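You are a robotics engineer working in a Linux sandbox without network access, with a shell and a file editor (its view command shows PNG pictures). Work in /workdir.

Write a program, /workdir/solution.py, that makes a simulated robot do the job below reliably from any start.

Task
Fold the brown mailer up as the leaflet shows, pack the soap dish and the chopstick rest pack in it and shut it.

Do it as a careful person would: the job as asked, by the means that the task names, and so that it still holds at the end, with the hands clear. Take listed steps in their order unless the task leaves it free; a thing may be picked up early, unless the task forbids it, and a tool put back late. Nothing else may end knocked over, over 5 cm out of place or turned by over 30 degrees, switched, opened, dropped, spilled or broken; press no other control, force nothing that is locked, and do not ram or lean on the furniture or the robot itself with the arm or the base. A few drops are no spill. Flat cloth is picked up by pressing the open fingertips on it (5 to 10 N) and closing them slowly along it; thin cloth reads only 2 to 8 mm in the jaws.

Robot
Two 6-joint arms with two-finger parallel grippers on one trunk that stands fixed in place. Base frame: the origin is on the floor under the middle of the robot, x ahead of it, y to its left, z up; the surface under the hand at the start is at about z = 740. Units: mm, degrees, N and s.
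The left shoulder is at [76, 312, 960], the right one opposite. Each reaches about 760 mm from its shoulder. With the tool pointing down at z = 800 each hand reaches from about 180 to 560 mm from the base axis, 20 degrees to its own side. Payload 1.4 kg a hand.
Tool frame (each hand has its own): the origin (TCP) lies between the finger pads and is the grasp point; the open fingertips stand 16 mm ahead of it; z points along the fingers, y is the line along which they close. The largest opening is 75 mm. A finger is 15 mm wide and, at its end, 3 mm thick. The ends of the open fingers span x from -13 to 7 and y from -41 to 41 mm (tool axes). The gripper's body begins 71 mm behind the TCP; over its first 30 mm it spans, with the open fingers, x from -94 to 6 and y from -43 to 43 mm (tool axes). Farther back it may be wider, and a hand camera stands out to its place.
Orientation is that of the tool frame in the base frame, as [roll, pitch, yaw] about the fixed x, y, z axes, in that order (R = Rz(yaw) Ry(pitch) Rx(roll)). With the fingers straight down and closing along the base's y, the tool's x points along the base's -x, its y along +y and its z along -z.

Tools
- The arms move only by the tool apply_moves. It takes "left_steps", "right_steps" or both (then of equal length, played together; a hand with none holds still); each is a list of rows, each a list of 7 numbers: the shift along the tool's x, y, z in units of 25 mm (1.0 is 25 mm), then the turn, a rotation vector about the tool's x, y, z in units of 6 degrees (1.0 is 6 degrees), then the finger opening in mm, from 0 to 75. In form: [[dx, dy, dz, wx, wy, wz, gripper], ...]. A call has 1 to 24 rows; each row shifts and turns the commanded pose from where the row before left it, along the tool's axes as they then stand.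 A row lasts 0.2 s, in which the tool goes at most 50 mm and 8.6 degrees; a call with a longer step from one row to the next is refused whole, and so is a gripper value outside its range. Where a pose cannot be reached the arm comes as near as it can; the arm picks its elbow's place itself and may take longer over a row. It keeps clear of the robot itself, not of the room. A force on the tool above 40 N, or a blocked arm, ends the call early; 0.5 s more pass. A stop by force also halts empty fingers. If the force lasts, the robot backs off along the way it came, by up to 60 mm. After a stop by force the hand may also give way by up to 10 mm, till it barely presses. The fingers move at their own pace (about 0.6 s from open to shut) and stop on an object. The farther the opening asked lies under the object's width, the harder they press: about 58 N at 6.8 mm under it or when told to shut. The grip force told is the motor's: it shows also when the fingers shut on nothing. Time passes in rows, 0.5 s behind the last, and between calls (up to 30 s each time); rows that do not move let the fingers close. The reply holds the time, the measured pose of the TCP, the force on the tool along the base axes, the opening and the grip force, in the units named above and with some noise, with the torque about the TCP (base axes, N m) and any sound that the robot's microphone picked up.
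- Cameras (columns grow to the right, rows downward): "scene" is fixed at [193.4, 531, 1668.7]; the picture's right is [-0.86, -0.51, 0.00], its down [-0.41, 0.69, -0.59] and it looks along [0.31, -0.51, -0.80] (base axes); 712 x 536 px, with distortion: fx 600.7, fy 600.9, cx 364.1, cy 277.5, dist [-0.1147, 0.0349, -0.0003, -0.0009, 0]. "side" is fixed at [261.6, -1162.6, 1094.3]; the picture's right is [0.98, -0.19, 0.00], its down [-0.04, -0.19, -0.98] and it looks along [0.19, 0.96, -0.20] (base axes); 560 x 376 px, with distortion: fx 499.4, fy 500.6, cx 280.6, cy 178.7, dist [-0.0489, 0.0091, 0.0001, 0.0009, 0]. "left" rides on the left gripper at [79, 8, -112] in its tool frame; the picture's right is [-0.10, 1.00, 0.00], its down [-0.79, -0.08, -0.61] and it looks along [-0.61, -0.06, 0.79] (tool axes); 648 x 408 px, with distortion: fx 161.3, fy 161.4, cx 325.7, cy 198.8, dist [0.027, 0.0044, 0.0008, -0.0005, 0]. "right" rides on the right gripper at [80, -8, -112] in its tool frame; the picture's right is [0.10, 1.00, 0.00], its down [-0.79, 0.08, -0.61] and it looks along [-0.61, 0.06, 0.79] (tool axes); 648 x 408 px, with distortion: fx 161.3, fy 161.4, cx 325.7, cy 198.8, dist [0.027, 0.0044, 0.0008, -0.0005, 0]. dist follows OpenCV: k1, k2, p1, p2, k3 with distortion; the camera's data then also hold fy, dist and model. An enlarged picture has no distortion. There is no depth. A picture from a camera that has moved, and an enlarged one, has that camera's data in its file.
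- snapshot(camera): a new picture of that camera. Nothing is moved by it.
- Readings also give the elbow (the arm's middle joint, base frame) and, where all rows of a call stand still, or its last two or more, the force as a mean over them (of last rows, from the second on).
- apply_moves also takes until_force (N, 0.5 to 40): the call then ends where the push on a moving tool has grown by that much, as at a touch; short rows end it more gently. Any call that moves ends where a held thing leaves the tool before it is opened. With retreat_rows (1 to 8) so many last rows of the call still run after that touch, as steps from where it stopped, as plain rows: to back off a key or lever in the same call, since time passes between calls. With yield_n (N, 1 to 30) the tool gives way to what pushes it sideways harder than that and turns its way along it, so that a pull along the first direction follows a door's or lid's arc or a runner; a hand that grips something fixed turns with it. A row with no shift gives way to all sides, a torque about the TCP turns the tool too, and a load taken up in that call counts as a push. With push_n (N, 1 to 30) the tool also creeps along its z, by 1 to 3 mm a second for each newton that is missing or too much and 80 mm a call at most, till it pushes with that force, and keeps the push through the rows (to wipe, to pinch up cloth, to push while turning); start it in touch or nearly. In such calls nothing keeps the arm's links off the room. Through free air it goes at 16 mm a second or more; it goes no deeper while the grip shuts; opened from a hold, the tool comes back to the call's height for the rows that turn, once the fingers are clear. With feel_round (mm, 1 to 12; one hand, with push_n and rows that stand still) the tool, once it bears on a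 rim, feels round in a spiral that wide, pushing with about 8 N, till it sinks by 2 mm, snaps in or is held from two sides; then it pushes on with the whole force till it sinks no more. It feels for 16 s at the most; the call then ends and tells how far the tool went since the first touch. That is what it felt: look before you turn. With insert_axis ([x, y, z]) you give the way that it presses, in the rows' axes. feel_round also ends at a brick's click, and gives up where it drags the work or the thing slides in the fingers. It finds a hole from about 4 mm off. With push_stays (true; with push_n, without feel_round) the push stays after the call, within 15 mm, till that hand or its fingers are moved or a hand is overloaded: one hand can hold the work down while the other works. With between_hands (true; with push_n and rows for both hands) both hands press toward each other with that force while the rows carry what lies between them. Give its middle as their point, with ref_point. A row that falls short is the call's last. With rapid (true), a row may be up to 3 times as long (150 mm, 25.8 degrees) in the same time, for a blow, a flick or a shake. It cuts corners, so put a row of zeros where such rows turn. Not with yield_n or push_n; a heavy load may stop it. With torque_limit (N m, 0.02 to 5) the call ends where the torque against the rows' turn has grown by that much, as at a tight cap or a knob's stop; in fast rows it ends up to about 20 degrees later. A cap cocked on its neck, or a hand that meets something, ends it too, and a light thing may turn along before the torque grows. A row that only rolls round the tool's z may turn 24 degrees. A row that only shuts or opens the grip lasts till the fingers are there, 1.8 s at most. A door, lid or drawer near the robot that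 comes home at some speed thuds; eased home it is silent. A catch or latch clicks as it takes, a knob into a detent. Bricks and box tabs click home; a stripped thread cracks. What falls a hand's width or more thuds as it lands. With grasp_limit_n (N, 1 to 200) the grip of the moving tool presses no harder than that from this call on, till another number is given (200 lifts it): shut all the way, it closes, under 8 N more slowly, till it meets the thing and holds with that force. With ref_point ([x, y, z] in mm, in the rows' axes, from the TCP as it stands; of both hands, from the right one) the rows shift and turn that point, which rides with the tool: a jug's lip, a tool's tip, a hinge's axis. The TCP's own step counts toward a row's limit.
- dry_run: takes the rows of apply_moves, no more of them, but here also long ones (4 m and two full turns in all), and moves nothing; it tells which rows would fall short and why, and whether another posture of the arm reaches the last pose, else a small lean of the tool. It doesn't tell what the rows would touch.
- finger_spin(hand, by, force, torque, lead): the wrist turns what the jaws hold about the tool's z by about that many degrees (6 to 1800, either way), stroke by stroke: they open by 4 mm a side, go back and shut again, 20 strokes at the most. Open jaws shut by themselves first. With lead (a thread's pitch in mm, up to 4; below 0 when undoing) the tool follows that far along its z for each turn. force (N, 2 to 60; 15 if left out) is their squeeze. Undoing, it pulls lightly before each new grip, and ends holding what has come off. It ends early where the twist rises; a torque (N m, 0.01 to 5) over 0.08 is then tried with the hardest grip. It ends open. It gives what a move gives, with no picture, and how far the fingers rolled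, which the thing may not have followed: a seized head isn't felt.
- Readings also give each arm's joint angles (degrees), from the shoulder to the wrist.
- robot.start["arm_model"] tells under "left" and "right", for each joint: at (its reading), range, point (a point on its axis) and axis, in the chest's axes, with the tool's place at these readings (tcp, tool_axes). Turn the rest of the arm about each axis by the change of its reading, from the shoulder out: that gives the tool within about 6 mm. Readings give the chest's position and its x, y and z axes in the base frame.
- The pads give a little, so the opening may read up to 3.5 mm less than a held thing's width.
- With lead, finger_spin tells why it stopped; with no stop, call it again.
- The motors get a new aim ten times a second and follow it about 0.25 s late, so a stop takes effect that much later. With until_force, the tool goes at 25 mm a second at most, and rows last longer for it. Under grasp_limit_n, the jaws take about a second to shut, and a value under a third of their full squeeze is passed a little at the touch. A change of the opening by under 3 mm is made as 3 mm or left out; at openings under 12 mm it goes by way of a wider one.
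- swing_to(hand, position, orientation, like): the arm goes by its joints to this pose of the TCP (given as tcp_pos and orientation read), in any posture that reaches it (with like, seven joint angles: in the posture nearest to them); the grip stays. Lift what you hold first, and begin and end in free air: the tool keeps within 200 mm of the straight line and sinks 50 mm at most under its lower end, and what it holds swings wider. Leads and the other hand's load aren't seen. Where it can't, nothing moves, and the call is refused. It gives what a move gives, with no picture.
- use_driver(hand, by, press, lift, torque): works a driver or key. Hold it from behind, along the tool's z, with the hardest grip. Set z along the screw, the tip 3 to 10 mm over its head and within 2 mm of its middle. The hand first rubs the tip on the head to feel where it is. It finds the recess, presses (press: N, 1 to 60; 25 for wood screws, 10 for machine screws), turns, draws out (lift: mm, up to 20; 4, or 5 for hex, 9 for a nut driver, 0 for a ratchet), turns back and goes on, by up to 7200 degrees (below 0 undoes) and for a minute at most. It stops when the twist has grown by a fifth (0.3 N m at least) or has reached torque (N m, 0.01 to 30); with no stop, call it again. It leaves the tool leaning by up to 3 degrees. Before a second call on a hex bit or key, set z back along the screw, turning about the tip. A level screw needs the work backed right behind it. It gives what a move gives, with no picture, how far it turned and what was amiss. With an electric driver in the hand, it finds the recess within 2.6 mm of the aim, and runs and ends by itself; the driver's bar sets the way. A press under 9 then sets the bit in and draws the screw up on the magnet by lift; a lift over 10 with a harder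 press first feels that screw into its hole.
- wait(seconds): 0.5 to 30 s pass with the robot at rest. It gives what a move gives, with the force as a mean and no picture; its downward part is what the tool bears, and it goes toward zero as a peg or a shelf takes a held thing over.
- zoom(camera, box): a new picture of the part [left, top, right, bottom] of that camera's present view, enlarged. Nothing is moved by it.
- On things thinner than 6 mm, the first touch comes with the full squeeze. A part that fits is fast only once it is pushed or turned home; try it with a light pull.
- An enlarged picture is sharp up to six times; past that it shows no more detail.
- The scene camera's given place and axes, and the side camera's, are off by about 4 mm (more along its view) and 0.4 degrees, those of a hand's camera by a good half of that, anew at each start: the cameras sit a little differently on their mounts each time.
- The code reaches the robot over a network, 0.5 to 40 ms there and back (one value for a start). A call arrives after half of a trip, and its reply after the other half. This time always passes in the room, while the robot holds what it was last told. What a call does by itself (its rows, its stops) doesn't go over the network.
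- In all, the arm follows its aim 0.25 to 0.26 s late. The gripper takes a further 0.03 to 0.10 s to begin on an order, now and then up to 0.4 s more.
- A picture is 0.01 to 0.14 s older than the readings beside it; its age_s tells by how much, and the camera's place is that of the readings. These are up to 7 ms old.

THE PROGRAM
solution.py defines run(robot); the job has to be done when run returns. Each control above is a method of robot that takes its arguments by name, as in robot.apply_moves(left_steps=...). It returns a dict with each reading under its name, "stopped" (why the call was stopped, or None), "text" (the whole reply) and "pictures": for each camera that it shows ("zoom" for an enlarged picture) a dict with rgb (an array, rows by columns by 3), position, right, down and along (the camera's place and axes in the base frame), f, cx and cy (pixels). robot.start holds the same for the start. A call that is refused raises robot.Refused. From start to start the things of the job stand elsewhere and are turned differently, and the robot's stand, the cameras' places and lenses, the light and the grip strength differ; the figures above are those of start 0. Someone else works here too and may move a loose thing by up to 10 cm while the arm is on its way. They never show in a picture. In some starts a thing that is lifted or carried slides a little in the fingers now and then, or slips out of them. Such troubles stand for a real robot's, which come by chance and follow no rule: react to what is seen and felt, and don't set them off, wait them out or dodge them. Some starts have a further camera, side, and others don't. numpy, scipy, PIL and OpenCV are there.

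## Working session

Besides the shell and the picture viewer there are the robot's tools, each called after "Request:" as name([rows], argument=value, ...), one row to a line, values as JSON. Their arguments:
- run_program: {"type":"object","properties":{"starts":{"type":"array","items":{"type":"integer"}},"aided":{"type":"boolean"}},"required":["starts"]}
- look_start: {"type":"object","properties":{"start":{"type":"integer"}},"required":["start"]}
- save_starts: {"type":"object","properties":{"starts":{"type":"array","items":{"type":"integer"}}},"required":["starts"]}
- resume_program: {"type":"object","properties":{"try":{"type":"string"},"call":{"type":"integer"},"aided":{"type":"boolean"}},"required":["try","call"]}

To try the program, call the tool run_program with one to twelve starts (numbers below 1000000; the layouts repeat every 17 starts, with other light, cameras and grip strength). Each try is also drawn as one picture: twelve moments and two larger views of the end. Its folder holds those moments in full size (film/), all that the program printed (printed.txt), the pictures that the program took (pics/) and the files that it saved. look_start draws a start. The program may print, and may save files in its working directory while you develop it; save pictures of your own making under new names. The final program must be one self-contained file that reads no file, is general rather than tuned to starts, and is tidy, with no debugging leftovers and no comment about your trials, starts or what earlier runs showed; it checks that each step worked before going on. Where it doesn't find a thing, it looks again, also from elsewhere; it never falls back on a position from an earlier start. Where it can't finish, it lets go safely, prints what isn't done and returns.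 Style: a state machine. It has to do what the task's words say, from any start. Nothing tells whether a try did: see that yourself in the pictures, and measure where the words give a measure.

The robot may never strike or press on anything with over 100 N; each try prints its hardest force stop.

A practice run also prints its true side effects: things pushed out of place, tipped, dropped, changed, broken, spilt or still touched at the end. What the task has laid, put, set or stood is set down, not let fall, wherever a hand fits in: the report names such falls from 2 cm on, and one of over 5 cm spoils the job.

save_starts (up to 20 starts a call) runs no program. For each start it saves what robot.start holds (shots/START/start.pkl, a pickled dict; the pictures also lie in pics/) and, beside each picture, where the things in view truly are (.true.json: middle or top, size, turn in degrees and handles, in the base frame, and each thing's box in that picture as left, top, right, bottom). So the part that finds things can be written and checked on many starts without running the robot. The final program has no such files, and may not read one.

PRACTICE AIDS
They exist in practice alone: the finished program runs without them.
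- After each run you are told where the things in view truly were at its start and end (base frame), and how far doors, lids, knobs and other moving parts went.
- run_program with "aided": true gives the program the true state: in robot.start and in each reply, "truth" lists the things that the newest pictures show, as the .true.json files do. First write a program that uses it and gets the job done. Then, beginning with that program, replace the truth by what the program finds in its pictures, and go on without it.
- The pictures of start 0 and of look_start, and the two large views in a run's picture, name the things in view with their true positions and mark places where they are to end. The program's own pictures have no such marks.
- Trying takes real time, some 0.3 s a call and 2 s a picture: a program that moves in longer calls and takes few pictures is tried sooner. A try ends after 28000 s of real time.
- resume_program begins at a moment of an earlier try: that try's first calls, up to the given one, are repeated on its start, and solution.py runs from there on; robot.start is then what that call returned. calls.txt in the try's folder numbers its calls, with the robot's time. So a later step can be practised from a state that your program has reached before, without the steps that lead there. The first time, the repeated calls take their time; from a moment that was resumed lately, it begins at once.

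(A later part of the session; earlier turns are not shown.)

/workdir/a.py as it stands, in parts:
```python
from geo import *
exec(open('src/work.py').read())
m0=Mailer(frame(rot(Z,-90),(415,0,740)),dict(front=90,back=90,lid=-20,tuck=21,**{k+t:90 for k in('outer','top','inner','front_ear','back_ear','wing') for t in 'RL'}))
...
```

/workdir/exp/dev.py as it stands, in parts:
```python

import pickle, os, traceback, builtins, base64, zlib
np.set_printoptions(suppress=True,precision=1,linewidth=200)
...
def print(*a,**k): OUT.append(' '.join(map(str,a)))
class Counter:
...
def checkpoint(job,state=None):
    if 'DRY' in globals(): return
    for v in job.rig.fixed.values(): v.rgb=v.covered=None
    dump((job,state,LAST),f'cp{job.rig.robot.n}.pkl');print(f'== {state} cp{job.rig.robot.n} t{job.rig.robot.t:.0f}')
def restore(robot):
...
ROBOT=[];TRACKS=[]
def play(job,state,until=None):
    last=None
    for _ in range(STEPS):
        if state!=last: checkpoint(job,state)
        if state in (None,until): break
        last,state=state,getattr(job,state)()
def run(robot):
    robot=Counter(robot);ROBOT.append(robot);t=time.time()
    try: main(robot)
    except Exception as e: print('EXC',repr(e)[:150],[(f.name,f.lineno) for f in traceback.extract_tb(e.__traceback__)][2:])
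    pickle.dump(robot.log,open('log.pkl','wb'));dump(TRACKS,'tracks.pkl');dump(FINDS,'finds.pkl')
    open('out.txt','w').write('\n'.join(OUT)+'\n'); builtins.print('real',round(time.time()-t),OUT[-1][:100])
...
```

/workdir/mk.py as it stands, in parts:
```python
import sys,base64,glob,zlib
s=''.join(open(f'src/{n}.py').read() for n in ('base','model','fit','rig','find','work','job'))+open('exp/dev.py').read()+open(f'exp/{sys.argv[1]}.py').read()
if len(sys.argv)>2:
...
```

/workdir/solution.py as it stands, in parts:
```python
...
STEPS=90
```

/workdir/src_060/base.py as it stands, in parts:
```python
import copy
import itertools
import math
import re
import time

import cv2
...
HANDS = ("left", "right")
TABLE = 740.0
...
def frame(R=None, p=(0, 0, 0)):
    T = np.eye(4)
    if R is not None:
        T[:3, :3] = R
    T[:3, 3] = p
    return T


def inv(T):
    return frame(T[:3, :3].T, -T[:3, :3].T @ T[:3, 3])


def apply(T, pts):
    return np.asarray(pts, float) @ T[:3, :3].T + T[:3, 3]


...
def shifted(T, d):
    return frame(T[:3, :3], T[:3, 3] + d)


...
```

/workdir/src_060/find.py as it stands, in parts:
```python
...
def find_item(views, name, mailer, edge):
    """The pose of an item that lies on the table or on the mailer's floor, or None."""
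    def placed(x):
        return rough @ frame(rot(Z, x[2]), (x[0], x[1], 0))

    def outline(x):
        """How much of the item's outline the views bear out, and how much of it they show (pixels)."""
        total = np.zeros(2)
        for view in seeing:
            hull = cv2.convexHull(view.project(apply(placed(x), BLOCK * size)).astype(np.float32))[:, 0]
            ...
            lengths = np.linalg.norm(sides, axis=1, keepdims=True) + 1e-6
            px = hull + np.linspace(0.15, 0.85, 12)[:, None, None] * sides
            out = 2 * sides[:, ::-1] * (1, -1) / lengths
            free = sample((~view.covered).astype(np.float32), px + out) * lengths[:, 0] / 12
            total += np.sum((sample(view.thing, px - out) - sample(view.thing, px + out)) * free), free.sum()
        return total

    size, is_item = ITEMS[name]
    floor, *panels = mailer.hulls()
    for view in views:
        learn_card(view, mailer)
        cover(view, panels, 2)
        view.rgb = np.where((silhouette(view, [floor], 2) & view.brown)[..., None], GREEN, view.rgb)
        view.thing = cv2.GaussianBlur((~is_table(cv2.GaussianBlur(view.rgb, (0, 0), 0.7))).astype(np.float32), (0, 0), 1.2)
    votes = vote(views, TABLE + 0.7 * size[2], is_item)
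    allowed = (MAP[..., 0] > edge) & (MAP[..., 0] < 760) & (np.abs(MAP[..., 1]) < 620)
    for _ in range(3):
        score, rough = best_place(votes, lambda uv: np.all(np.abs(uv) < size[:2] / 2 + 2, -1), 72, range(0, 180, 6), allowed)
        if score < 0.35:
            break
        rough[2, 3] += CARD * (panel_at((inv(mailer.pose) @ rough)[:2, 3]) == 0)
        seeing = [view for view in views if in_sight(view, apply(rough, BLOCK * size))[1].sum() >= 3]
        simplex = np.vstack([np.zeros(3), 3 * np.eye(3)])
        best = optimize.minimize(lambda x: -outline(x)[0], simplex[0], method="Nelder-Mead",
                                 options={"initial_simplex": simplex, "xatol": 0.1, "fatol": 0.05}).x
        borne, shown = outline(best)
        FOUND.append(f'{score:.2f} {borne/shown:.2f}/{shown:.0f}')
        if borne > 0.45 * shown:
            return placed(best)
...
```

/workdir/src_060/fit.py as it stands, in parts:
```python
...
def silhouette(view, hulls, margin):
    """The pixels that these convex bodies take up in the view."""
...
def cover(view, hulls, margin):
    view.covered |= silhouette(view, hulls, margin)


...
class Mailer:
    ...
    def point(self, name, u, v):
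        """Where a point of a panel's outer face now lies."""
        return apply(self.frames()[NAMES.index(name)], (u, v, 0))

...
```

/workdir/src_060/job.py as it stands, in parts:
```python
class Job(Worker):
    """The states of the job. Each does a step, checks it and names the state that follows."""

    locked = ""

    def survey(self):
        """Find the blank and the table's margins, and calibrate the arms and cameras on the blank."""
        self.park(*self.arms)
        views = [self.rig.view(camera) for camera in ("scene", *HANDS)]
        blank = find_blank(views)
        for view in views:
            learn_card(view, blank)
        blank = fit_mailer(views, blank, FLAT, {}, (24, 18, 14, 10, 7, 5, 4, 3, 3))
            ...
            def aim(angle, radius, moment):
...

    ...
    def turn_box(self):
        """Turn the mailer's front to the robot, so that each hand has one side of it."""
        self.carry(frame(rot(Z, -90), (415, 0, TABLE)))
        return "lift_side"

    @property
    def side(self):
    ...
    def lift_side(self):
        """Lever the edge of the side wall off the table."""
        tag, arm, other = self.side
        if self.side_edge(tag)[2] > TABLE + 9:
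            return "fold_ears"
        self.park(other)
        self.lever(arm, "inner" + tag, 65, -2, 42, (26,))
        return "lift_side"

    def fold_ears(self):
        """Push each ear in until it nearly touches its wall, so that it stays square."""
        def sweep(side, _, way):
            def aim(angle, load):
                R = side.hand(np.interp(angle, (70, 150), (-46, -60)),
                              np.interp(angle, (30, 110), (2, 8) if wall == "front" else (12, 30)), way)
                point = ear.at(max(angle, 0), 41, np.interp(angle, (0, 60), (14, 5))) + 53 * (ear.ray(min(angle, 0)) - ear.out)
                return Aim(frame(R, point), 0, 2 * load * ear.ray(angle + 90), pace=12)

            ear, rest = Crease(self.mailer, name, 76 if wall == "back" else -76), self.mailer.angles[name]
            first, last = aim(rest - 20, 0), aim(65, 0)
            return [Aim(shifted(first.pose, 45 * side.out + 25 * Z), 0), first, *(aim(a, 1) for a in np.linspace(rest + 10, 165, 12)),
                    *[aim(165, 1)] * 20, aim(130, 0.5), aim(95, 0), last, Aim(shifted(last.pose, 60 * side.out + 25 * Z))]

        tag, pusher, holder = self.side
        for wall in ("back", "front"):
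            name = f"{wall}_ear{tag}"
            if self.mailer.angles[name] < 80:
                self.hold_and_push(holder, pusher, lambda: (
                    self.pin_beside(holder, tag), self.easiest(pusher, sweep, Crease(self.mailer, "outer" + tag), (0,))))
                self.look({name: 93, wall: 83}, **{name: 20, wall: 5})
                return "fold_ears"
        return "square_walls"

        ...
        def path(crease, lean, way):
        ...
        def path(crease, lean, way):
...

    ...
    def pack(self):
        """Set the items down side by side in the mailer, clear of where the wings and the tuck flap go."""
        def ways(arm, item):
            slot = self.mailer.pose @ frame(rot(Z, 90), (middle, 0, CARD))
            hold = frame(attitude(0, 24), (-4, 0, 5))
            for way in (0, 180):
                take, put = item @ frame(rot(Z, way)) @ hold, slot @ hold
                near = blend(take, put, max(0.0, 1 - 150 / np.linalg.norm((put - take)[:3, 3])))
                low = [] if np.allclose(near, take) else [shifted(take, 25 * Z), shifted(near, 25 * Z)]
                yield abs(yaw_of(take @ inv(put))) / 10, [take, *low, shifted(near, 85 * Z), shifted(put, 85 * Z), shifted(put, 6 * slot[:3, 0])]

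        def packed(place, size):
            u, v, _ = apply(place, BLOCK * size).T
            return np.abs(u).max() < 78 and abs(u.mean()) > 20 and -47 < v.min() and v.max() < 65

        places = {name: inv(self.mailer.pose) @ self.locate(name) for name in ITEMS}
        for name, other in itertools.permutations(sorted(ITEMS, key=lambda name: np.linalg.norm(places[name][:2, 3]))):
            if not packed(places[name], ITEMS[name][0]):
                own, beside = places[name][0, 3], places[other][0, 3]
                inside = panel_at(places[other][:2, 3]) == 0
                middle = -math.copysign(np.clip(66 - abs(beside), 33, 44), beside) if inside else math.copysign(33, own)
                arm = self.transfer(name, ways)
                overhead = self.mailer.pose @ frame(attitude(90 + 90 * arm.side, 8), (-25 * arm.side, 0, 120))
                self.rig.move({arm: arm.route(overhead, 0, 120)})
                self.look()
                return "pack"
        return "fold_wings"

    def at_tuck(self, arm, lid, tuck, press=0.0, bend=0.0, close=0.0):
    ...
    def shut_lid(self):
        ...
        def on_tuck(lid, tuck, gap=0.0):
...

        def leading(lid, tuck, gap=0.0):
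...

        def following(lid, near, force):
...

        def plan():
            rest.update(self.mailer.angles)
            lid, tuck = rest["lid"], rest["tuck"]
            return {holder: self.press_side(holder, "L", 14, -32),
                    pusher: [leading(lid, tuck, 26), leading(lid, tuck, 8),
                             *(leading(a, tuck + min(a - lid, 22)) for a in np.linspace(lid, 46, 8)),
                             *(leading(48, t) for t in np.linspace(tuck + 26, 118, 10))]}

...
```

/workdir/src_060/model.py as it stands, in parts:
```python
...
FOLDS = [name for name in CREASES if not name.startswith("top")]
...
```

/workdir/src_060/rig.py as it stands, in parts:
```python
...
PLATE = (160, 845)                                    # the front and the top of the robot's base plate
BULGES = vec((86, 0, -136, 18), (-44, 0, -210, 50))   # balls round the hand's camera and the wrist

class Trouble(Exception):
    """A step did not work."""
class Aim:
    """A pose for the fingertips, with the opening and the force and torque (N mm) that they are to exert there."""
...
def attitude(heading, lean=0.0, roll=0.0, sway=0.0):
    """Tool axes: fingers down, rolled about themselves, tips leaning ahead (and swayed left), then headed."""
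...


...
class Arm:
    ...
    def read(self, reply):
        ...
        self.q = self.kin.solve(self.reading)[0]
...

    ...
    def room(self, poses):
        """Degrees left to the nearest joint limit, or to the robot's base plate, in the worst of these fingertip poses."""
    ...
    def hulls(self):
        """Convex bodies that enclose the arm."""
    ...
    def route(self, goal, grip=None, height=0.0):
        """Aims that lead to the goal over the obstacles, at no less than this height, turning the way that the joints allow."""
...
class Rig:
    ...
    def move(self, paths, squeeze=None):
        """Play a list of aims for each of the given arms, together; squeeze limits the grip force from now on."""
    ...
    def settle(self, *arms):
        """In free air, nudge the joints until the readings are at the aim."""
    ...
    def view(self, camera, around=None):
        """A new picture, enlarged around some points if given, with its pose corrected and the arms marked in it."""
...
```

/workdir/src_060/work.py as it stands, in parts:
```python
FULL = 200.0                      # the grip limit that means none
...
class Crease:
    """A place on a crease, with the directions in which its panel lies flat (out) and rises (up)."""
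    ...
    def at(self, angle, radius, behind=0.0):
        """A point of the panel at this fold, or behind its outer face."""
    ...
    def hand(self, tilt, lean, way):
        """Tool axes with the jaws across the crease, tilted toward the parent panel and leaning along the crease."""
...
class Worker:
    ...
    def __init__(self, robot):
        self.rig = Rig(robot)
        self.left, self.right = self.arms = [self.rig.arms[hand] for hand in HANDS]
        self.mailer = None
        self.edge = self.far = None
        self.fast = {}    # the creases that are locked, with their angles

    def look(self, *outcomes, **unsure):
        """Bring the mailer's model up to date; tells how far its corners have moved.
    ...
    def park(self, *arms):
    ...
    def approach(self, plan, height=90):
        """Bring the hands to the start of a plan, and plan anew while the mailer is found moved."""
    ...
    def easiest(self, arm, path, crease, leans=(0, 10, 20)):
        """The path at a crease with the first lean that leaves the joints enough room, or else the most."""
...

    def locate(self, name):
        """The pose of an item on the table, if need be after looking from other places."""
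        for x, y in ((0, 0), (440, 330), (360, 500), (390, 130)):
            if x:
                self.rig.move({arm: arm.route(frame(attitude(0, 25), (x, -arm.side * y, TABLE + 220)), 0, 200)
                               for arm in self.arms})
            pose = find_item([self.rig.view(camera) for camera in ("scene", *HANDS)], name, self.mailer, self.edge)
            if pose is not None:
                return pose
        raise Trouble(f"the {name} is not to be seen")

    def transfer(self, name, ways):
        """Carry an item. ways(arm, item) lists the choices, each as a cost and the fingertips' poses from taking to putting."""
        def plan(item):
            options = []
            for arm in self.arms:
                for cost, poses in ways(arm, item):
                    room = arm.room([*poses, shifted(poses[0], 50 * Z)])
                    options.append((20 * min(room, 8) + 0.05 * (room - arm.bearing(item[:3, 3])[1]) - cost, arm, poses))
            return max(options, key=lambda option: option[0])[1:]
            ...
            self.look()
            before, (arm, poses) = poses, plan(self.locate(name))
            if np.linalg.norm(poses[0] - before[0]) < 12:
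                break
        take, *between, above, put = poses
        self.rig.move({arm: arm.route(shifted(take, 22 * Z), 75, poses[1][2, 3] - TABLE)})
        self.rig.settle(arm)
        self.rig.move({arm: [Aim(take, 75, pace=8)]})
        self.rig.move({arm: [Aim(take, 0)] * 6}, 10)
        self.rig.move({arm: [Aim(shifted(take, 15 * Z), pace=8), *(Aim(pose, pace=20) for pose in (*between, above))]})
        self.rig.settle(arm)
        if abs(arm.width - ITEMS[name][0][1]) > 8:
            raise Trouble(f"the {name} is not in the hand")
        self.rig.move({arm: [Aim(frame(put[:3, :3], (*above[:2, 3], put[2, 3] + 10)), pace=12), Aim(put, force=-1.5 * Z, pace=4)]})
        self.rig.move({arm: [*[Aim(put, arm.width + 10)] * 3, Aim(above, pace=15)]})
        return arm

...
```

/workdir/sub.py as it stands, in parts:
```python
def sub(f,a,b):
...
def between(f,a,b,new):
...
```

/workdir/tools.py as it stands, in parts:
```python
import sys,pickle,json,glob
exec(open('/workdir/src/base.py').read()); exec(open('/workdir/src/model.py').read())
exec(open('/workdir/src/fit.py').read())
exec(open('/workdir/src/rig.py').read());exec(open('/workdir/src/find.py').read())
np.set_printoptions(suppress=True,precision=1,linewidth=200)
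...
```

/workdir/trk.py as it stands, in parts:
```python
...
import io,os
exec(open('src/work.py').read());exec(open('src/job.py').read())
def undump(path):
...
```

View /workdir/pics/m.png

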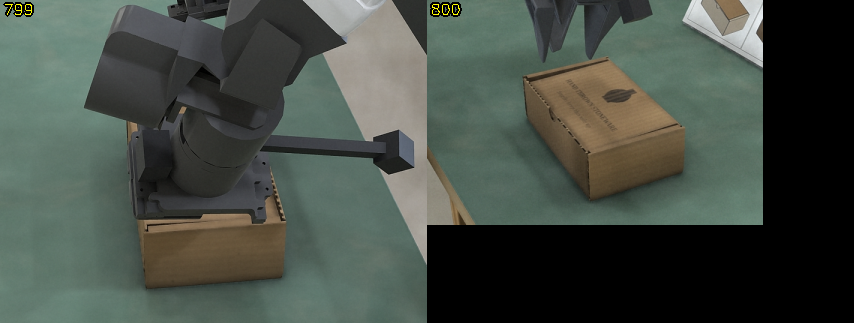

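```bash
cd /workdir && python3 - <<'E'
from sub import *
between('src/job.py','''                             *(leading(a, tuck + min(a - lid, 22))''',None,'''                             *(leading(a, t) for a, t in np.linspace((lid, tuck), (max(lid, 24), tuck + 22), 4)),
                             *(leading(max(lid, 42), t) for t in np.linspace(tuck + 24, 118, 10))]}

        holder, pusher, rest = self.left, self.right, {}
        if self.mailer.angles["lid"] > 66:
            return "press_lid"
        paths = self.approach(plan, 150)
        self.rig.move({arm: path[:2] for arm, path in paths.items()})
        self.rig.settle(*self.arms)
        self.rig.move({arm: path[2:] for arm, path in paths.items()})
        for tuck in (118, 126, 134):
            self.rig.move({pusher: [leading(48, tuck)]})
            self.rig.settle(pusher)
            self.look(dict(lid=50, tuck=tuck - 6), dict(lid=50, tuck=70), lid=5, tuck=8)
            if apply(inv(self.mailer.pose), self.mailer.point("tuck", 0, 283.5))[1] > -50:
                break
        else:
            raise Trouble("the tuck flap does not clear the front wall")
        clear, down = Crease(self.mailer, "front").at(90, 70, 10), [leading(a, tuck) for a in (54, 60, 65, 69)]
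        self.rig.move({pusher: [*down, following(71, on_tuck(69, tuck - 4), down[-1].force),
                                following(78, clear, -4 * Z), following(90, clear, -7 * Z)]})
        self.rig.move({pusher: [Aim(shifted(pusher.aim.pose, 70 * Z), pace=12)], holder: paths[holder][1::-1]})
        self.look_at_lid()
        return "fold_tuck"

    def look_at_lid(self):
        self.park(*self.arms)
        self.look(dict(lid=88, tuck=91), dict(lid=45, tuck=50), lid=6, tuck=5)

    def press_lid(self):
        """Press the lid home if it still stands proud."""
        def press(crease, lean, way):
            above, home = (frame(crease.hand(0, lean, way), hinge.at(a, 90, 3)) for a in (self.mailer.angles["lid"] - 20, 91))
            return [Aim(above, 0), *[Aim(home, force=-8 * Z, pace=6)] * 8, Aim(above)]

        if self.mailer.angles["lid"] > 88:
            return None
        hinge = Crease(self.mailer, "lid")
        self.rig.move(self.approach(lambda: {self.right: self.easiest(self.right, press, Crease(self.mailer, "outerR"), (15,))}))
        self.look_at_lid()
        return "fold_tuck"

    def recover(self):
        """Let go, find the mailer anew, and take the job up where it stands."""
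        self.let_go()
        if self.mailer is None:
            return "survey"
        for _ in self.lookouts():
            with contextlib.suppress(Trouble):
                self.look(**dict.fromkeys(FOLDS, 15))
                break
        else:
            raise Trouble("the mailer is not to be seen")
        if self.mailer.angles["back"] < 45:
            return "clear_table"
        return "fold_tuck" if self.packed and self.mailer.angles["lid"] > 12 else "turn_box"


def run(robot):
    job, state, visits = Job(robot), "survey", collections.Counter()
    while state and visits[state] < (8 if state == "recover" else 20):
        visits[state] += 1
        try:
            state = getattr(job, state)()
        except (Trouble, robot.Refused) as trouble:
            print(f"{state}: {trouble}")
            state = "recover"
    if state is None:
        print("The mailer is folded, packed and shut.")
        return
    with contextlib.suppress(Trouble, robot.Refused):
        job.let_go()
    steps = ("folding the mailer", "packing the items", "shutting the lid")
    print("Not done: " + ", ".join(steps[(len(job.locked) == 2) + job.packed:]))
''')
sub('src/job.py','''        hinge = Crease(self.mailer, "lid")
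        self.rig.move(self.approach(lambda: {self.right''','''        self.rig.move(self.approach(lambda: {self.right''')
sub('src/job.py','''            above, home = (''','''            hinge = Crease(self.mailer, "lid")
            above, home = (''')
sub('src/job.py','''    locked = ""
''','''    locked = ""       # the tags of the side walls that are home
    packed = False
''')
sub('src/job.py','''        return "lift_side"

    @property''','''        return "lift_side" if len(self.locked) < 2 else "fold_wings" if self.packed else "pack"

    @property''')
sub('src/job.py','''[2] > TABLE + 9:''','''[2] > TABLE + 9 or self.mailer.angles["outer" + tag] > 25:''')
sub('src/job.py','''            if self.mailer.angles[name] < 80:''','''            if self.mailer.angles[name] < 80 and self.mailer.angles["outer" + tag] < 25:''')
sub('src/job.py','''        tag, pusher, holder = self.side
        self.rig.heard = ""
''','''        tag, pusher, holder = self.side
        if "outer" + tag in self.fast:
            return "seat_side"
        self.rig.heard = ""
''')
sub('src/job.py','''                return "pack"
        return "fold_wings"''','''                return "pack"
        self.packed = True
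        return "fold_wings"''')
sub('src/base.py','import copy\n','import collections\nimport contextlib\nimport copy\n')
sub('src/base.py','import time\n','')
sub('exp/dev.py','import pickle,','import time, pickle,')
sub('tools.py','import sys,','import time,sys,')
between('src/work.py','    def locate(self','    def transfer(self','''    def let_go(self):
        """Set down what is carried, open the jaws and take both hands away from the work."""
        paths = {}
        for arm in self.arms:
            pose = arm.aim.pose
            if arm is self.carrier and arm.width > 30:
                pose = frame(pose[:3, :3], (*pose[:2, 3], TABLE + 8))
                self.rig.move({arm: [Aim(pose, 0, pace=8)]})
            back = max((shifted(pose, -d * pose[:3, 2]) for d in (60, 40, 20, 0)), key=lambda T: min(arm.room([T]), 1))
            paths[arm] = [*[Aim(pose, min(arm.width + 20, 75) * (arm.width > 1))] * 3, Aim(back, pace=15)]
        self.carrier = None
        self.rig.move(paths, FULL)
        self.rig.settle(*self.arms)
        self.park(*self.arms)

    def lookouts(self):
        """Yields where the hands stand, and then at each of the further places to look from."""
        yield
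        for x, y in ((440, 330), (360, 500), (390, 150)):
            self.rig.move({arm: arm.route(frame(attitude(0, 25), (x, -arm.side * y, TABLE + 220)), 0, 200) for arm in self.arms})
            yield

    def locate(self, name):
        """The pose of an item."""
        for _ in self.lookouts():
            pose = find_item([self.rig.view(camera) for camera in ("scene", *HANDS)], name, self.mailer, self.edge)
            if pose is not None:
                return pose
        raise Trouble(f"the {name} is not to be seen")

''')
sub('src/work.py','''        self.rig.move({arm: [Aim(take, 0)] * 6}, 10)
''','''        self.rig.move({arm: [Aim(take, 0)] * 6}, 10)
        self.carrier = arm
''')
sub('src/work.py','''        self.rig.move({arm: [*[Aim(put, arm.width + 10)]''','''        self.carrier = None
        self.rig.move({arm: [*[Aim(put, arm.width + 10)]''')
sub('src/work.py','''        self.fast = {}    # the creases that are locked, with their angles
''','''        self.fast = {}         # the creases that are locked, with their angles
        self.carrier = None    # the arm that holds an item
''')
sub('src/find.py','''    floor, *panels = mailer.hulls()
''','''    hulls = mailer.hulls()
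    flat = [i for i, hull in enumerate(hulls) if hull[:, 2].max() < TABLE + 10]
''')
sub('src/find.py','cover(view, panels, 2)','cover(view, [hull for i, hull in enumerate(hulls) if i not in flat], 2)')
sub('src/find.py','silhouette(view, [floor], 2)','silhouette(view, [hulls[i] for i in flat], 2)')
sub('src/find.py','[:2, 3]) == 0)','[:2, 3]) in flat)')
sub('src/find.py',"on the mailer's floor","on a flat part of the mailer")
sub('src/rig.py','(-44, 0, -210, 50))','(-44, 0, -182, 45))')
between('exp/dev.py','def play(job','def run(robot)','''def play(job,state,until=None):
    last=None;visits=collections.Counter()
    for _ in range(STEPS):
        if state!=last: checkpoint(job,state)
        if state in (None,until) or visits[state]>=(4 if state=='recover' else 12): break
        visits[state]+=1
        try: last,state=state,getattr(job,state)()
        except (Trouble,job.rig.robot.Refused) as e:
            print('TROUBLE',job.rig.robot.n,str(e)[:70],*[f'{f.name}:{f.lineno}' for f in traceback.extract_tb(e.__traceback__)][1:3]);last,state=state,'recover'
    else: checkpoint(job,state)
''')
sub('exp/dev.py',"print(f'== {state} cp{job.rig.robot.n} t{job.rig.robot.t:.0f}')","print(f'=={state} {job.rig.robot.n}')")
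E
cat > p <<'E'
#!/usr/bin/env python3
import sys,glob,re
ds=sorted(glob.glob('runs/*'));k=sys.argv[1] if len(sys.argv)>1 else ds[-1][5:8]
for d in glob.glob(f'runs/{k}*'):
    s=open(d+'/out.txt').read();s=re.sub(r' +',' ',s).replace('[ ','[').replace('array','')
    s=re.sub(r'==\w+ (\d+)\n(?===\w+ \1\n)','',s);s=re.sub(r'(==\w+ \d+)\n',r'\1 ',s).replace('box ','').replace(' \n','\n')
    print('##',d[5:]);print(s.strip())
E
python3 t4.py | cut -c1-60 | grep -c None; python3 mk.py all
```

```text
4
```

Request:
run_program(starts=[0,3,15], aided=true)

```text
start 0: the program ran to its end; ended at 888 s after 745 calls; force stops 0; side effects: none; picture: runs/061_start0/film.png
truly, at the start (base frame, mm): brown mailer middle [444.0, 57.0, 741.0], turned -72.0 degrees; soap dish middle [617.0, 342.0, 749.0], turned -66.0 degrees; brown mailer inside top [448.0, 58.0, 743.0], turned -72.0 degrees; chopstick rest pack middle [515.0, -277.0, 748.0], turned -124.0 degrees; brown mailer right front ear middle [400.0, -85.0, 741.0], turned to -0.0 degrees (shut 90.0, open 0.0); brown mailer front wall middle [362.0, 29.0, 741.0], turned to 0.0 degrees (shut 90.0, open 0.0); brown mailer right outer wall middle [485.0, -65.0, 741.0], turned to -0.0 degrees (shut 90.0, open 0.0); brown mailer right wall top middle [495.0, -97.0, 741.0], turned to 0.0 degrees (shut 90.0, open 0.0); brown mailer right inner wall middle [506.0, -128.0, 741.0], turned to 0.0 degrees (shut 90.0, open 0.0); brown mailer left front ear middle [325.0, 144.0, 741.0], turned to -0.0 degrees (shut 90.0, open 0.0); brown mailer right back ear middle [564.0, -30.0, 741.0], turned to 0.0 degrees (shut 90.0, open 0.0); brown mailer back wall middle [528.0, 84.0, 741.0], turned to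 -0.0 degrees (shut 90.0, open 0.0); brown mailer left outer wall middle [404.0, 179.0, 741.0], turned to -0.0 degrees (shut 90.0, open 0.0); brown mailer left inner wall middle [383.0, 241.0, 741.0], turned to 0.0 degrees (shut 90.0, open 0.0); brown mailer left wall top middle [393.0, 210.0, 741.0], turned to 0.0 degrees (shut 90.0, open 0.0); brown mailer right lid wing middle [644.0, 8.0, 741.0], turned to 0.0 degrees (shut 90.0, open 0.0)
truly, at the end (base frame, mm): brown mailer middle [338.0, -34.0, 741.0], turned -101.0 degrees; soap dish middle [348.0, 1.0, 752.0], turned 169.0 degrees; brown mailer inside top [342.0, -34.0, 743.0], turned -101.0 degrees; chopstick rest pack middle [331.0, -67.0, 751.0], turned 169.0 degrees; brown mailer tuck flap middle [365.0, -39.0, 925.0], turned to 59.8 degrees (shut 90.0, open 0.0); brown mailer right lid wing middle [354.0, -125.0, 857.0], turned to 90.0 degrees (shut 90.0, open 0.0); brown mailer left lid wing middle [386.0, 45.0, 857.0], turned to 93.1 degrees (shut 90.0, open 0.0); brown mailer lid middle [392.0, -44.0, 857.0], turned to 3.5 degrees (shut 90.0, open 0.0); brown mailer right wall top middle [320.0, -127.0, 801.0], turned to 92.8 degrees (shut 90.0, open 0.0); brown mailer left wall top middle [355.0, 60.0, 801.0], turned to 91.0 degrees (shut 90.0, open 0.0); brown mailer right back ear middle [352.0, -133.0, 770.0], turned to 89.5 degrees (shut 90.0, open 0.0); brown mailer right outer wall middle [320.0, -130.0, 772.0], turned to 89.5 degrees (shut 90.0, open 0.0); brown mailer right inner wall middle [321.0, -123.0, 772.0], turned to 86.5 degrees (shut 90.0, open 0.0); brown mailer left outer wall middle [356.0, 63.0, 772.0], turned to 89.5 degrees (shut 90.0, open 0.0); brown mailer left back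 ear middle [387.0, 54.0, 770.0], turned to 89.5 degrees (shut 90.0, open 0.0); brown mailer left inner wall middle [355.0, 56.0, 772.0], turned to 88.3 degrees (shut 90.0, open 0.0)
truly, parts that move: brown mailer right front ear turns from 90 (shut) to 0 (open) degrees: -0 at the start, -26.3 to 172 on the way, 89.5 at the end; brown mailer front wall turns from 90 (shut) to 0 (open) degrees: 0 at the start, 0 to 147.4 on the way, 89.5 at the end; brown mailer right outer wall turns from 90 (shut) to 0 (open) degrees: -0 at the start, -0 to 90.5 on the way, 89.5 at the end; brown mailer right wall top turns from 90 (shut) to 0 (open) degrees: 0 at the start, 0 to 97.9 on the way, 92.8 at the end; brown mailer right inner wall turns from 90 (shut) to 0 (open) degrees: 0 at the start, 0 to 108.8 on the way, 86.5 at the end; brown mailer left front ear turns from 90 (shut) to 0 (open) degrees: -0 at the start, -26.3 to 171 on the way, 89.6 at the end; brown mailer right back ear turns from 90 (shut) to 0 (open) degrees: 0 at the start, -65.5 to 157.3 on the way, 89.5 at the end; brown mailer back wall turns from 90 (shut) to 0 (open) degrees: -0 at the start, -0 to 158.7 on the way, 89.4 at the end
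real 1178 ==None 745

start 3: the program ran to its end; ended at 314 s after 295 calls; force stops 0; side effects: none; picture: runs/061_start3/film.png
truly, at the start (base frame, mm): brown mailer middle [331.0, 100.0, 741.0], turned -117.0 degrees; soap dish middle [352.0, 438.0, 749.0], turned -134.0 degrees; brown mailer inside top [335.0, 99.0, 743.0], turned -117.0 degrees; chopstick rest pack middle [265.0, -170.0, 748.0], turned -35.0 degrees; brown mailer right outer wall middle [272.0, -14.0, 741.0], turned to -0.0 degrees (shut 90.0, open 0.0); brown mailer right wall top middle [257.0, -43.0, 741.0], turned to 0.0 degrees (shut 90.0, open 0.0); brown mailer left front ear middle [310.0, 247.0, 741.0], turned to -0.0 degrees (shut 90.0, open 0.0); brown mailer right inner wall middle [242.0, -72.0, 741.0], turned to 0.0 degrees (shut 90.0, open 0.0); brown mailer right front ear middle [199.0, 33.0, 741.0], turned to -0.0 degrees (shut 90.0, open 0.0); brown mailer right back ear middle [352.0, -46.0, 741.0], turned to 0.0 degrees (shut 90.0, open 0.0); brown mailer left outer wall middle [391.0, 214.0, 741.0], turned to -0.0 degrees (shut 90.0, open 0.0); brown mailer left wall top middle [406.0, 244.0, 741.0], turned to 0.0 degrees (shut 90.0, open 0.0); brown mailer left inner wall middle [421.0, 273.0, 741.0], turned to 0.0 degrees (shut 90.0, open 0.0); brown mailer front wall middle [254.0, 141.0, 741.0], turned to 0.0 degrees (shut 90.0, open 0.0); brown mailer back wall middle [409.0, 60.0, 741.0], turned to -0.0 degrees (shut 90.0, open 0.0); brown mailer right lid wing middle [436.0, -77.0, 741.0], turned to 0.0 degrees (shut 90.0, open 0.0)
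truly, at the end (base frame, mm): brown mailer middle [331.0, 100.0, 741.0], turned -117.0 degrees; soap dish middle [352.0, 438.0, 749.0], turned -134.0 degrees; brown mailer inside top [335.0, 99.0, 743.0], turned -117.0 degrees; chopstick rest pack middle [265.0, -170.0, 748.0], turned -35.0 degrees; brown mailer right inner wall middle [242.0, -72.0, 741.0], turned to 0.0 degrees (shut 90.0, open 0.0); brown mailer right wall top middle [257.0, -43.0, 741.0], turned to 0.0 degrees (shut 90.0, open 0.0); brown mailer right back ear middle [352.0, -46.0, 741.0], turned to 0.0 degrees (shut 90.0, open 0.0); brown mailer right outer wall middle [272.0, -14.0, 741.0], turned to -0.0 degrees (shut 90.0, open 0.0); brown mailer right lid wing middle [436.0, -77.0, 741.0], turned to 0.0 degrees (shut 90.0, open 0.0); brown mailer right front ear middle [199.0, 33.0, 741.0], turned to -0.0 degrees (shut 90.0, open 0.0); brown mailer left back ear middle [463.0, 168.0, 741.0], turned to 0.0 degrees (shut 90.0, open 0.0); brown mailer back wall middle [409.0, 60.0, 741.0], turned to -0.0 degrees (shut 90.0, open 0.0); brown mailer left outer wall middle [391.0, 214.0, 741.0], turned to -0.0 degrees (shut 90.0, open 0.0); brown mailer left wall top middle [406.0, 244.0, 741.0], turned to 0.0 degrees (shut 90.0, open 0.0); brown mailer left lid wing middle [536.0, 117.0, 741.0], turned to 0.0 degrees (shut 90.0, open 0.0); brown mailer left inner wall middle [421.0, 273.0, 741.0], turned to 0.0 degrees (shut 90.0, open 0.0)
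truly, parts that move: brown mailer right outer wall turns from 90 (shut) to 0 (open) degrees: -0 at the start, -0 to -0 on the way, -0 at the end; brown mailer right wall top turns from 90 (shut) to 0 (open) degrees: 0 at the start, 0 to 0 on the way, 0 at the end; brown mailer left front ear turns from 90 (shut) to 0 (open) degrees: -0 at the start, -0 to -0 on the way, -0 at the end; brown mailer right inner wall turns from 90 (shut) to 0 (open) degrees: 0 at the start, 0 to 0 on the way, 0 at the end; brown mailer right front ear turns from 90 (shut) to 0 (open) degrees: -0 at the start, -0 to -0 on the way, -0 at the end; brown mailer right back ear turns from 90 (shut) to 0 (open) degrees: 0 at the start, 0 to 0 on the way, 0 at the end; brown mailer left outer wall turns from 90 (shut) to 0 (open) degrees: -0 at the start, -0 to -0 on the way, -0 at the end; brown mailer left wall top turns from 90 (shut) to 0 (open) degrees: 0 at the start, 0 to 0 on the way, 0 at the end
real 346 ==recover 295

start 15: the program ran to its end; ended at 838 s after 741 calls; force stops 0; side effects: none; picture: runs/061_start15/film.png
truly, at the start (base frame, mm): brown mailer middle [308.0, -14.0, 741.0], turned -83.0 degrees; soap dish middle [432.0, 314.0, 749.0], turned 18.0 degrees; brown mailer inside top [312.0, -13.0, 743.0], turned -83.0 degrees; chopstick rest pack middle [316.0, -324.0, 748.0], turned 71.0 degrees; brown mailer right outer wall middle [323.0, -141.0, 741.0], turned to -0.0 degrees (shut 90.0, open 0.0); brown mailer left outer wall middle [292.0, 114.0, 741.0], turned to -0.0 degrees (shut 90.0, open 0.0); brown mailer right wall top middle [328.0, -174.0, 741.0], turned to 0.0 degrees (shut 90.0, open 0.0); brown mailer left front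 ear middle [208.0, 95.0, 741.0], turned to -0.0 degrees (shut 90.0, open 0.0); brown mailer right front ear middle [237.0, -144.0, 741.0], turned to -0.0 degrees (shut 90.0, open 0.0); brown mailer left wall top middle [288.0, 147.0, 741.0], turned to 0.0 degrees (shut 90.0, open 0.0); brown mailer right inner wall middle [332.0, -207.0, 741.0], turned to 0.0 degrees (shut 90.0, open 0.0); brown mailer left inner wall middle [284.0, 179.0, 741.0], turned to 0.0 degrees (shut 90.0, open 0.0); brown mailer right back ear middle [408.0, -123.0, 741.0], turned to 0.0 degrees (shut 90.0, open 0.0); brown mailer front wall middle [221.0, -24.0, 741.0], turned to 0.0 degrees (shut 90.0, open 0.0); brown mailer left back ear middle [379.0, 116.0, 741.0], turned to 0.0 degrees (shut 90.0, open 0.0); brown mailer back wall middle [395.0, -3.0, 741.0], turned to -0.0 degrees (shut 90.0, open 0.0)
truly, at the end (base frame, mm): brown mailer middle [413.0, -14.0, 741.0], turned -91.0 degrees; soap dish middle [407.0, 23.0, 752.0], turned -2.0 degrees; brown mailer inside top [417.0, -14.0, 743.0], turned -91.0 degrees; chopstick rest pack middle [316.0, -324.0, 748.0], turned 71.0 degrees; brown mailer left lid wing middle [492.0, 94.0, 855.0], turned to -0.1 degrees (shut 90.0, open 0.0); brown mailer right lid wing middle [488.0, -124.0, 855.0], turned to -0.1 degrees (shut 90.0, open 0.0); brown mailer left wall top middle [415.0, 81.0, 801.0], turned to 93.0 degrees (shut 90.0, open 0.0); brown mailer right wall top middle [412.0, -109.0, 802.0], turned to 82.7 degrees (shut 90.0, open 0.0); brown mailer tuck flap middle [504.0, -15.0, 933.0], turned to 29.5 degrees (shut 90.0, open 0.0); brown mailer left outer wall middle [415.0, 85.0, 772.0], turned to 89.6 degrees (shut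 90.0, open 0.0); brown mailer left front ear middle [382.0, 82.0, 770.0], turned to 89.6 degrees (shut 90.0, open 0.0); brown mailer left inner wall middle [414.0, 77.0, 772.0], turned to 86.3 degrees (shut 90.0, open 0.0); brown mailer right front ear middle [380.0, -109.0, 770.0], turned to 89.5 degrees (shut 90.0, open 0.0); brown mailer right outer wall middle [412.0, -112.0, 772.0], turned to 89.6 degrees (shut 90.0, open 0.0); brown mailer right inner wall middle [412.0, -105.0, 773.0], turned to 96.6 degrees (shut 90.0, open 0.0); brown mailer lid middle [490.0, -15.0, 854.0], turned to -19.7 degrees (shut 90.0, open 0.0)
truly, parts that move: brown mailer right outer wall turns from 90 (shut) to 0 (open) degrees: -0 at the start, -0.1 to 90.5 on the way, 89.6 at the end; brown mailer left outer wall turns from 90 (shut) to 0 (open) degrees: -0 at the start, -0 to 90.7 on the way, 89.6 at the end; brown mailer right wall top turns from 90 (shut) to 0 (open) degrees: 0 at the start, 0 to 97.9 on the way, 82.7 at the end; brown mailer left front ear turns from 90 (shut) to 0 (open) degrees: -0 at the start, -26.8 to 171 on the way, 89.6 at the end; brown mailer right front ear turns from 90 (shut) to 0 (open) degrees: -0 at the start, -26.8 to 171.9 on the way, 89.5 at the end; brown mailer left wall top turns from 90 (shut) to 0 (open) degrees: 0 at the start, 0 to 98.5 on the way, 93 at the end; brown mailer right inner wall turns from 90 (shut) to 0 (open) degrees: 0 at the start, 0 to 108.4 on the way, 96.6 at the end; brown mailer left inner wall turns from 90 (shut) to 0 (open) degrees: 0 at the start, 0 to 107.1 on the way, 86.3 at the end
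real 1125 ==recover 741
```

```bash
cd /workdir && ./p
```

```text
## 061_start0
==survey 0 ==clear_table 25 [41] soap [-3. 9. 1.] 0.68 0.65/303
[55] soap [-5. 7. 1.] 0.65 0.75/318
[58] chop None 0.59 0.29/329 0.37 0.42/146
TROUBLE 58 the left hand cannot reach [440. 330. 960.] clear_table:1343 locate:1116
==recover 58 [67] q.97 444,57,-72
==clear_table 67 [73] chop [1. 8. -1.] 0.59 0.49/125
[76] chop [1. 7. -1.] 0.60 0.51/125
==place_blank 102 ==lift_edges 144 [157] q.93 395,-41,-5 tuck=9
[172] q.92 394,-43,-5 tuck=20
[186] q.92 393,-47,-5 tuck=34
[202] q.94 393,-47,-5 front=6
[217] q.93 393,-46,-5 front=12
==raise_walls 217 [244] q.70 394,-22,-9 back=92 front=88 beL=-35 feL=-12 lid=-19 beR=-35 feR=-12 tuck=26 BAD back:87/92 feL:-7/-12 beR:-25/-35
==turn_244 [250] q.82 394,-22,-9 BAD beR:-28/-35
[256] q.89 404,-14,-64 back=90 BAD beR:-29/-35
[267] q.93 413,-4,-89
==lift_side 267 [281] q.92 413,-2,-89 innerR=15
==fold_ears 281 [297] q.92 413,-2,-89 back=80 beR=95
[314] q.92 413,-2,-89 front=80 feR=99
==square_walls 314 [329] q.91 419,-2,-86 front=88
[344] q.89 416,-4,-89 back=92
==raise_side 344 [361] q.90.72 416,-4,-89 innerR=17
[366] q.89 416,-4,-89 outerR=40
[378] q.88.88 416,-4,-89 innerR=21 outerR=50 topR=31
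==roll_side 378  ! 391 heard: click, click
==seat_side 393 [399] q.87 417,-5,-89 beR=90 feR=90 innerR=98 outerR=90 topR=81
[408] q.88 416,-6,-89 innerR=86 topR=93
==lift_side 408 [423] q.93 416,-6,-89 innerL=14
==fold_ears 423 [438] q.83 418,-6,-90 back=90 beL=97
[455] q.85 418,-6,-90 feL=99
==raise_side 455 [471] q.81.70 418,-6,-90 innerL=16
[476] q.80 418,-6,-90 outerL=40
[488] q.79.69 418,-6,-90 beL=95 feL=94 outerL=50 topL=42
==roll_side 488  ! 501 heard: click, click
==seat_side 503 [509] q.81 419,-4,-90 beL=90 feL=90 innerL=98 outerL=90 topL=81
[517] q.85 419,-4,-90 innerL=88 topL=91
==pack 517 [520] soap None
[524] soap None
[528] soap [-3. 8. 1.] 0.73 0.77/214
[578] soap [-1. 7. 1.] 0.68 0.62/307
==fold_wings 602 [618] q.78 417,-2,-91 lid=-22 wingR=90 tuck=35
[635] q.83 411,-3,-90 wingL=93
==fold_tuck 635 [648] q.79 406,-3,-90 lid=4 tuck=53
==shut_lid 648 [667] q.74.68 406,-3,-90 lid=45 tuck=111
 ! 669 stopped in row 6 (right hand): the held thing left the tool
TROUBLE 686 the mailer is not to be seen as expected shut_lid:1704 look_at_lid:1709
==recover 686 [745] q.14.15.11.60.64.64 338,-34,-101 lid=4 tuck=60 BAD wingL:102/93 lid:90/4 wingR:94/90 tuck:117/60
==None 745
## 061_start3
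==survey 0 ==clear_table 25 [28] soap None 0.71 0.29/838
[32] soap [-14. 5. 1.] 0.84 0.81/211
[35] chop None 0.41 0.24/331 0.40 0.32/209 0.40 0.25/205
[39] chop None 0.40 0.23/330 0.40 0.25/202 0.39 0.30/210
[43] chop None 0.43 0.30/195 0.42 0.27/191 0.41 0.13/189
[57] q.94 331,100,-117 BAD pose[322.1 104.7]-116
[60] chop None 0.59 0.33/330 0.43 0.34/512 0.42 0.28/308
[65] chop None 0.41 0.25/205 0.40 0.24/334 0.40 0.30/212
[69] chop None 0.43 0.28/192 0.43 0.29/196 0.40 0.22/241
 ! 75 right hand out of reach, approached as far as the arm can: row 11 (row 11: the arm would meet the robot's body; short by 5.0 mm an
TROUBLE 75 a pose was out of reach clear_table:1345 transfer:1141
==recover 75 [84] q.91 331,100,-117 BAD pose[321.6 105.1]-117
==clear_table 84 [87] soap [-15. 4. 2.] 0.62 0.50/489
[90] chop None 0.53 0.41/233 0.51 0.41/64 0.45 0.26/131
[94] chop None 0.41 0.32/212 0.40 0.23/333 0.39 0.15/153
[98] chop None 0.43 0.29/194 0.42 0.28/190 0.42 0.12/186
[115] chop None 0.60 0.35/329 0.44 0.33/524 0.41 0.25/102
[120] chop None 0.43 0.26/204 0.41 0.31/213 0.41 0.24/333
[124] chop None 0.44 0.28/190 0.42 0.30/194 0.40 0.22/239
 ! 130 right hand out of reach, approached as far as the arm can: row 11 (row 11: the arm would meet the robot's body; short by 5.0 mm an
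TROUBLE 130 a pose was out of reach clear_table:1345 transfer:1141
==recover 130 [139] q.92 331,100,-117 BAD pose[321.9 105. ]-117
==clear_table 139 [142] soap [-15. 4. 1.] 0.63 0.52/489
[145] chop None 0.56 0.41/233 0.51 0.40/64 0.45 0.16/132
[149] chop None 0.41 0.23/333 0.40 0.31/212 0.39 0.24/207
[153] chop None 0.44 0.27/192 0.42 0.30/195 0.40 0.23/241
[170] chop None 0.60 0.31/328 0.44 0.33/519 0.42 0.28/298
[175] chop None 0.42 0.27/207 0.41 0.23/335 0.41 0.32/213
[179] chop None 0.44 0.24/235 0.44 0.28/190 0.43 0.30/195
 ! 185 right hand out of reach, approached as far as the arm can: row 11 (row 11: the arm would meet the robot's body; short by 4.0 mm an
TROUBLE 185 a pose was out of reach clear_table:1345 transfer:1141
==recover 185 [194] q.91 331,100,-117 BAD pose[321.6 105.1]-117
==clear_table 194 [197] soap [-15. 4. 1.] 0.63 0.52/490
[200] chop None 0.53 0.38/232 0.49 0.41/65 0.45 0.20/137
[204] chop None 0.41 0.23/334 0.40 0.32/211 0.39 0.14/155
[208] chop None 0.45 0.27/189 0.44 0.21/233 0.42 0.30/193
[225] chop None 0.59 0.34/329 0.43 0.33/521 0.41 0.26/102
[230] chop None 0.41 0.23/336 0.41 0.24/240 0.41 0.30/213
[234] chop None 0.44 0.30/195 0.43 0.28/190 0.41 0.24/235
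 ! 240 right hand out of reach, approached as far as the arm can: row 12 (row 12: the arm would meet the robot's body; short by 6.0 mm an
TROUBLE 240 a pose was out of reach clear_table:1345 transfer:1141
==recover 240 [249] q.92 331,100,-117 BAD pose[322. 104.9]-117
==clear_table 249 [252] soap [-15. 4. 1.] 0.62 0.53/492
[255] chop None 0.51 0.39/232 0.51 0.41/64 0.43 0.25/131
[259] chop None 0.40 0.23/333 0.40 0.30/213 0.38 0.25/207
[263] chop None 0.43 0.31/195 0.43 0.28/192 0.43 0.24/230
[280] chop None 0.59 0.33/331 0.43 0.33/515 0.42 0.27/320
[285] chop None 0.40 0.24/333 0.40 0.30/211 0.39 0.24/207
[289] chop None 0.43 0.27/190 0.42 0.29/194 0.41 0.23/234
 ! 295 right hand out of reach, approached as far as the arm can: row 11 (row 11: the arm would meet the robot's body; short by 6.0 mm an
TROUBLE 295 a pose was out of reach clear_table:1345 transfer:1141
==recover 295
## 061_start15
==survey 0 ==clear_table 25 [28] soap [-5. 10. 1.] 0.82 0.55/550
[31] soap [-5. 9. 1.] 0.82 0.55/551
[40] soap [-5. 11. 2.] 0.79 0.60/492
[53] soap [-8. 10. 2.] 0.70 0.77/353
[56] chop None 0.57 0.40/269 0.55 0.43/182 0.46 0.19/622
[60] chop None 0.46 0.29/350 0.44 0.32/209 0.40 0.27/197
[64] chop [59. 790. -70.] 0.64 0.32/388 0.37 0.55/206
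==place_blank 64 ==lift_edges 120 [136] q.89.89.89 361,-46,-5 tuck=5
[151] q.90.90.90 361,-46,-4 tuck=13
[164] q.87.87.87 360,-51,-5 tuck=22
 ! 174 stopped in row 24 (left hand): the held thing left the tool
[179] q.85.85.90 355,-61,-6 tuck=38
[195] q.92.92.93 355,-62,-6
[210] q.92.92.92 355,-62,-6 front=3
[225] q.92.92.92 355,-62,-6 front=7
[240] q.91.92.92 355,-62,-6
[255] q.90.90.90 355,-62,-6 front=12
==raise_walls 255 [281] q.82 358,-38,-10 back=92 front=88 beL=-37 feL=-12 lid=-20 beR=-36 feR=-12 tuck=29 BAD feR:-25/-12
==turn_281 [293] q.88 394,-22,-65 back=91
[304] q.88 412,-10,-89
==lift_side 304 [319] q.90 413,-12,-89 innerR=12
==fold_ears 319 [336] q.89 414,-14,-89 back=81 beR=94
[352] q.90 415,-15,-89 front=78 feR=99
==square_walls 352 [367] q.93 422,-16,-86 front=88
[382] q.89 419,-20,-89 back=92
==raise_side 382 [396] q.83.70 420,-21,-89 innerR=14
[401] q.87 420,-21,-89 outerR=40
[413] q.84.83 420,-21,-89 innerR=18 outerR=50 topR=32 BAD beR:89/94
==roll_side 413  ! 428 heard: click, click
==seat_side 431 [437] q.83 422,-24,-89 back=90 beR=90 feR=90 innerR=98 outerR=90 topR=82
==lift_side 446 [462] q.85 423,-32,-88 innerL=9
==fold_ears 462 [479] q.79 424,-32,-89 beL=97 BAD pose[423.7 -24. ]-88
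[496] q.80 424,-32,-89 feL=98
==raise_side 496 [513] q.78.69 424,-32,-89 innerL=12
[518] q.76 424,-32,-89 outerL=42
[530] q.78.71 424,-31,-89 beL=92 feL=92 outerL=44 topL=48
==roll_side 530  ! 543 heard: click, click
==seat_side 545 [551] q.84 425,-31,-89 beL=90 feL=90 innerL=99 outerL=90 topL=80
[560] q.86 424,-31,-89 innerL=86 topL=93
==pack 560 [563] soap None
[567] soap None 0.35 0.21/573
[571] soap [-9. 12. 1.] 0.77 0.79/218
[574] chop [59. 791. -70.] 0.64 0.32/380 0.36 0.56/199
[577] soap [-9. 12. 1.] 0.78 0.78/218
[586] soap [-6. 9. 1.] 0.66 0.65/308
TROUBLE 599 the left hand cannot reach [425. -49. 860.] pack:1599 move:773
==recover 599 [608] q.80 428,-34,-89
==turn_608 [618] q.76 413,-14,-91
==pack 618 [621] soap None
[628] chop None 0.52 0.43/89 0.47 0.38/258 0.44 0.18/170
[632] chop None 0.51 0.42/90 0.46 0.37/258 0.43 0.18/170
[636] chop None 0.65 0.30/389
[640] chop None 0.44 0.38/246 0.43 0.33/164 0.41 0.26/149
TROUBLE 640 the chopstick rest pack is not to be seen pack:1591 locate:1120
==recover 640 [649] q.79 413,-14,-91
==pack 649 [652] soap None
[656] soap [-3. 8. 3.] 0.49 0.56/282
[659] chop None 0.50 0.40/95 0.46 0.37/257 0.44 0.15/197
[663] chop None 0.50 0.40/94 0.46 0.37/257 0.44 0.15/193
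[667] chop None 0.64 0.30/381
[671] chop None 0.43 0.38/250 0.43 0.32/164 0.41 0.26/149
TROUBLE 671 the chopstick rest pack is not to be seen pack:1591 locate:1120
==recover 671 [680] q.77 413,-14,-91
==pack 680 [683] soap None
[687] soap None 0.50 0.41/401
[691] soap None
[698] chop None 0.43 0.33/161 0.43 0.38/250 0.41 0.27/164
[702] chop None 0.50 0.41/94 0.45 0.36/258 0.43 0.31/96
[706] chop None 0.64 0.32/385
[710] chop None 0.43 0.31/164 0.43 0.42/248 0.41 0.26/149
TROUBLE 710 the chopstick rest pack is not to be seen pack:1591 locate:1120
==recover 710 [719] q.78 413,-14,-91
==pack 719 [722] soap None
[726] soap [-2. 8. -1.] 0.48 0.53/299
[729] chop None 0.50 0.44/90 0.48 0.39/257 0.43 0.32/96
[733] chop None 0.49 0.39/94 0.47 0.38/257 0.42 0.31/96
[737] chop None 0.64 0.31/384
[741] chop None 0.45 0.39/250 0.43 0.33/162 0.41 0.26/149
TROUBLE 741 the chopstick rest pack is not to be seen pack:1591 locate:1120
==recover 741
```

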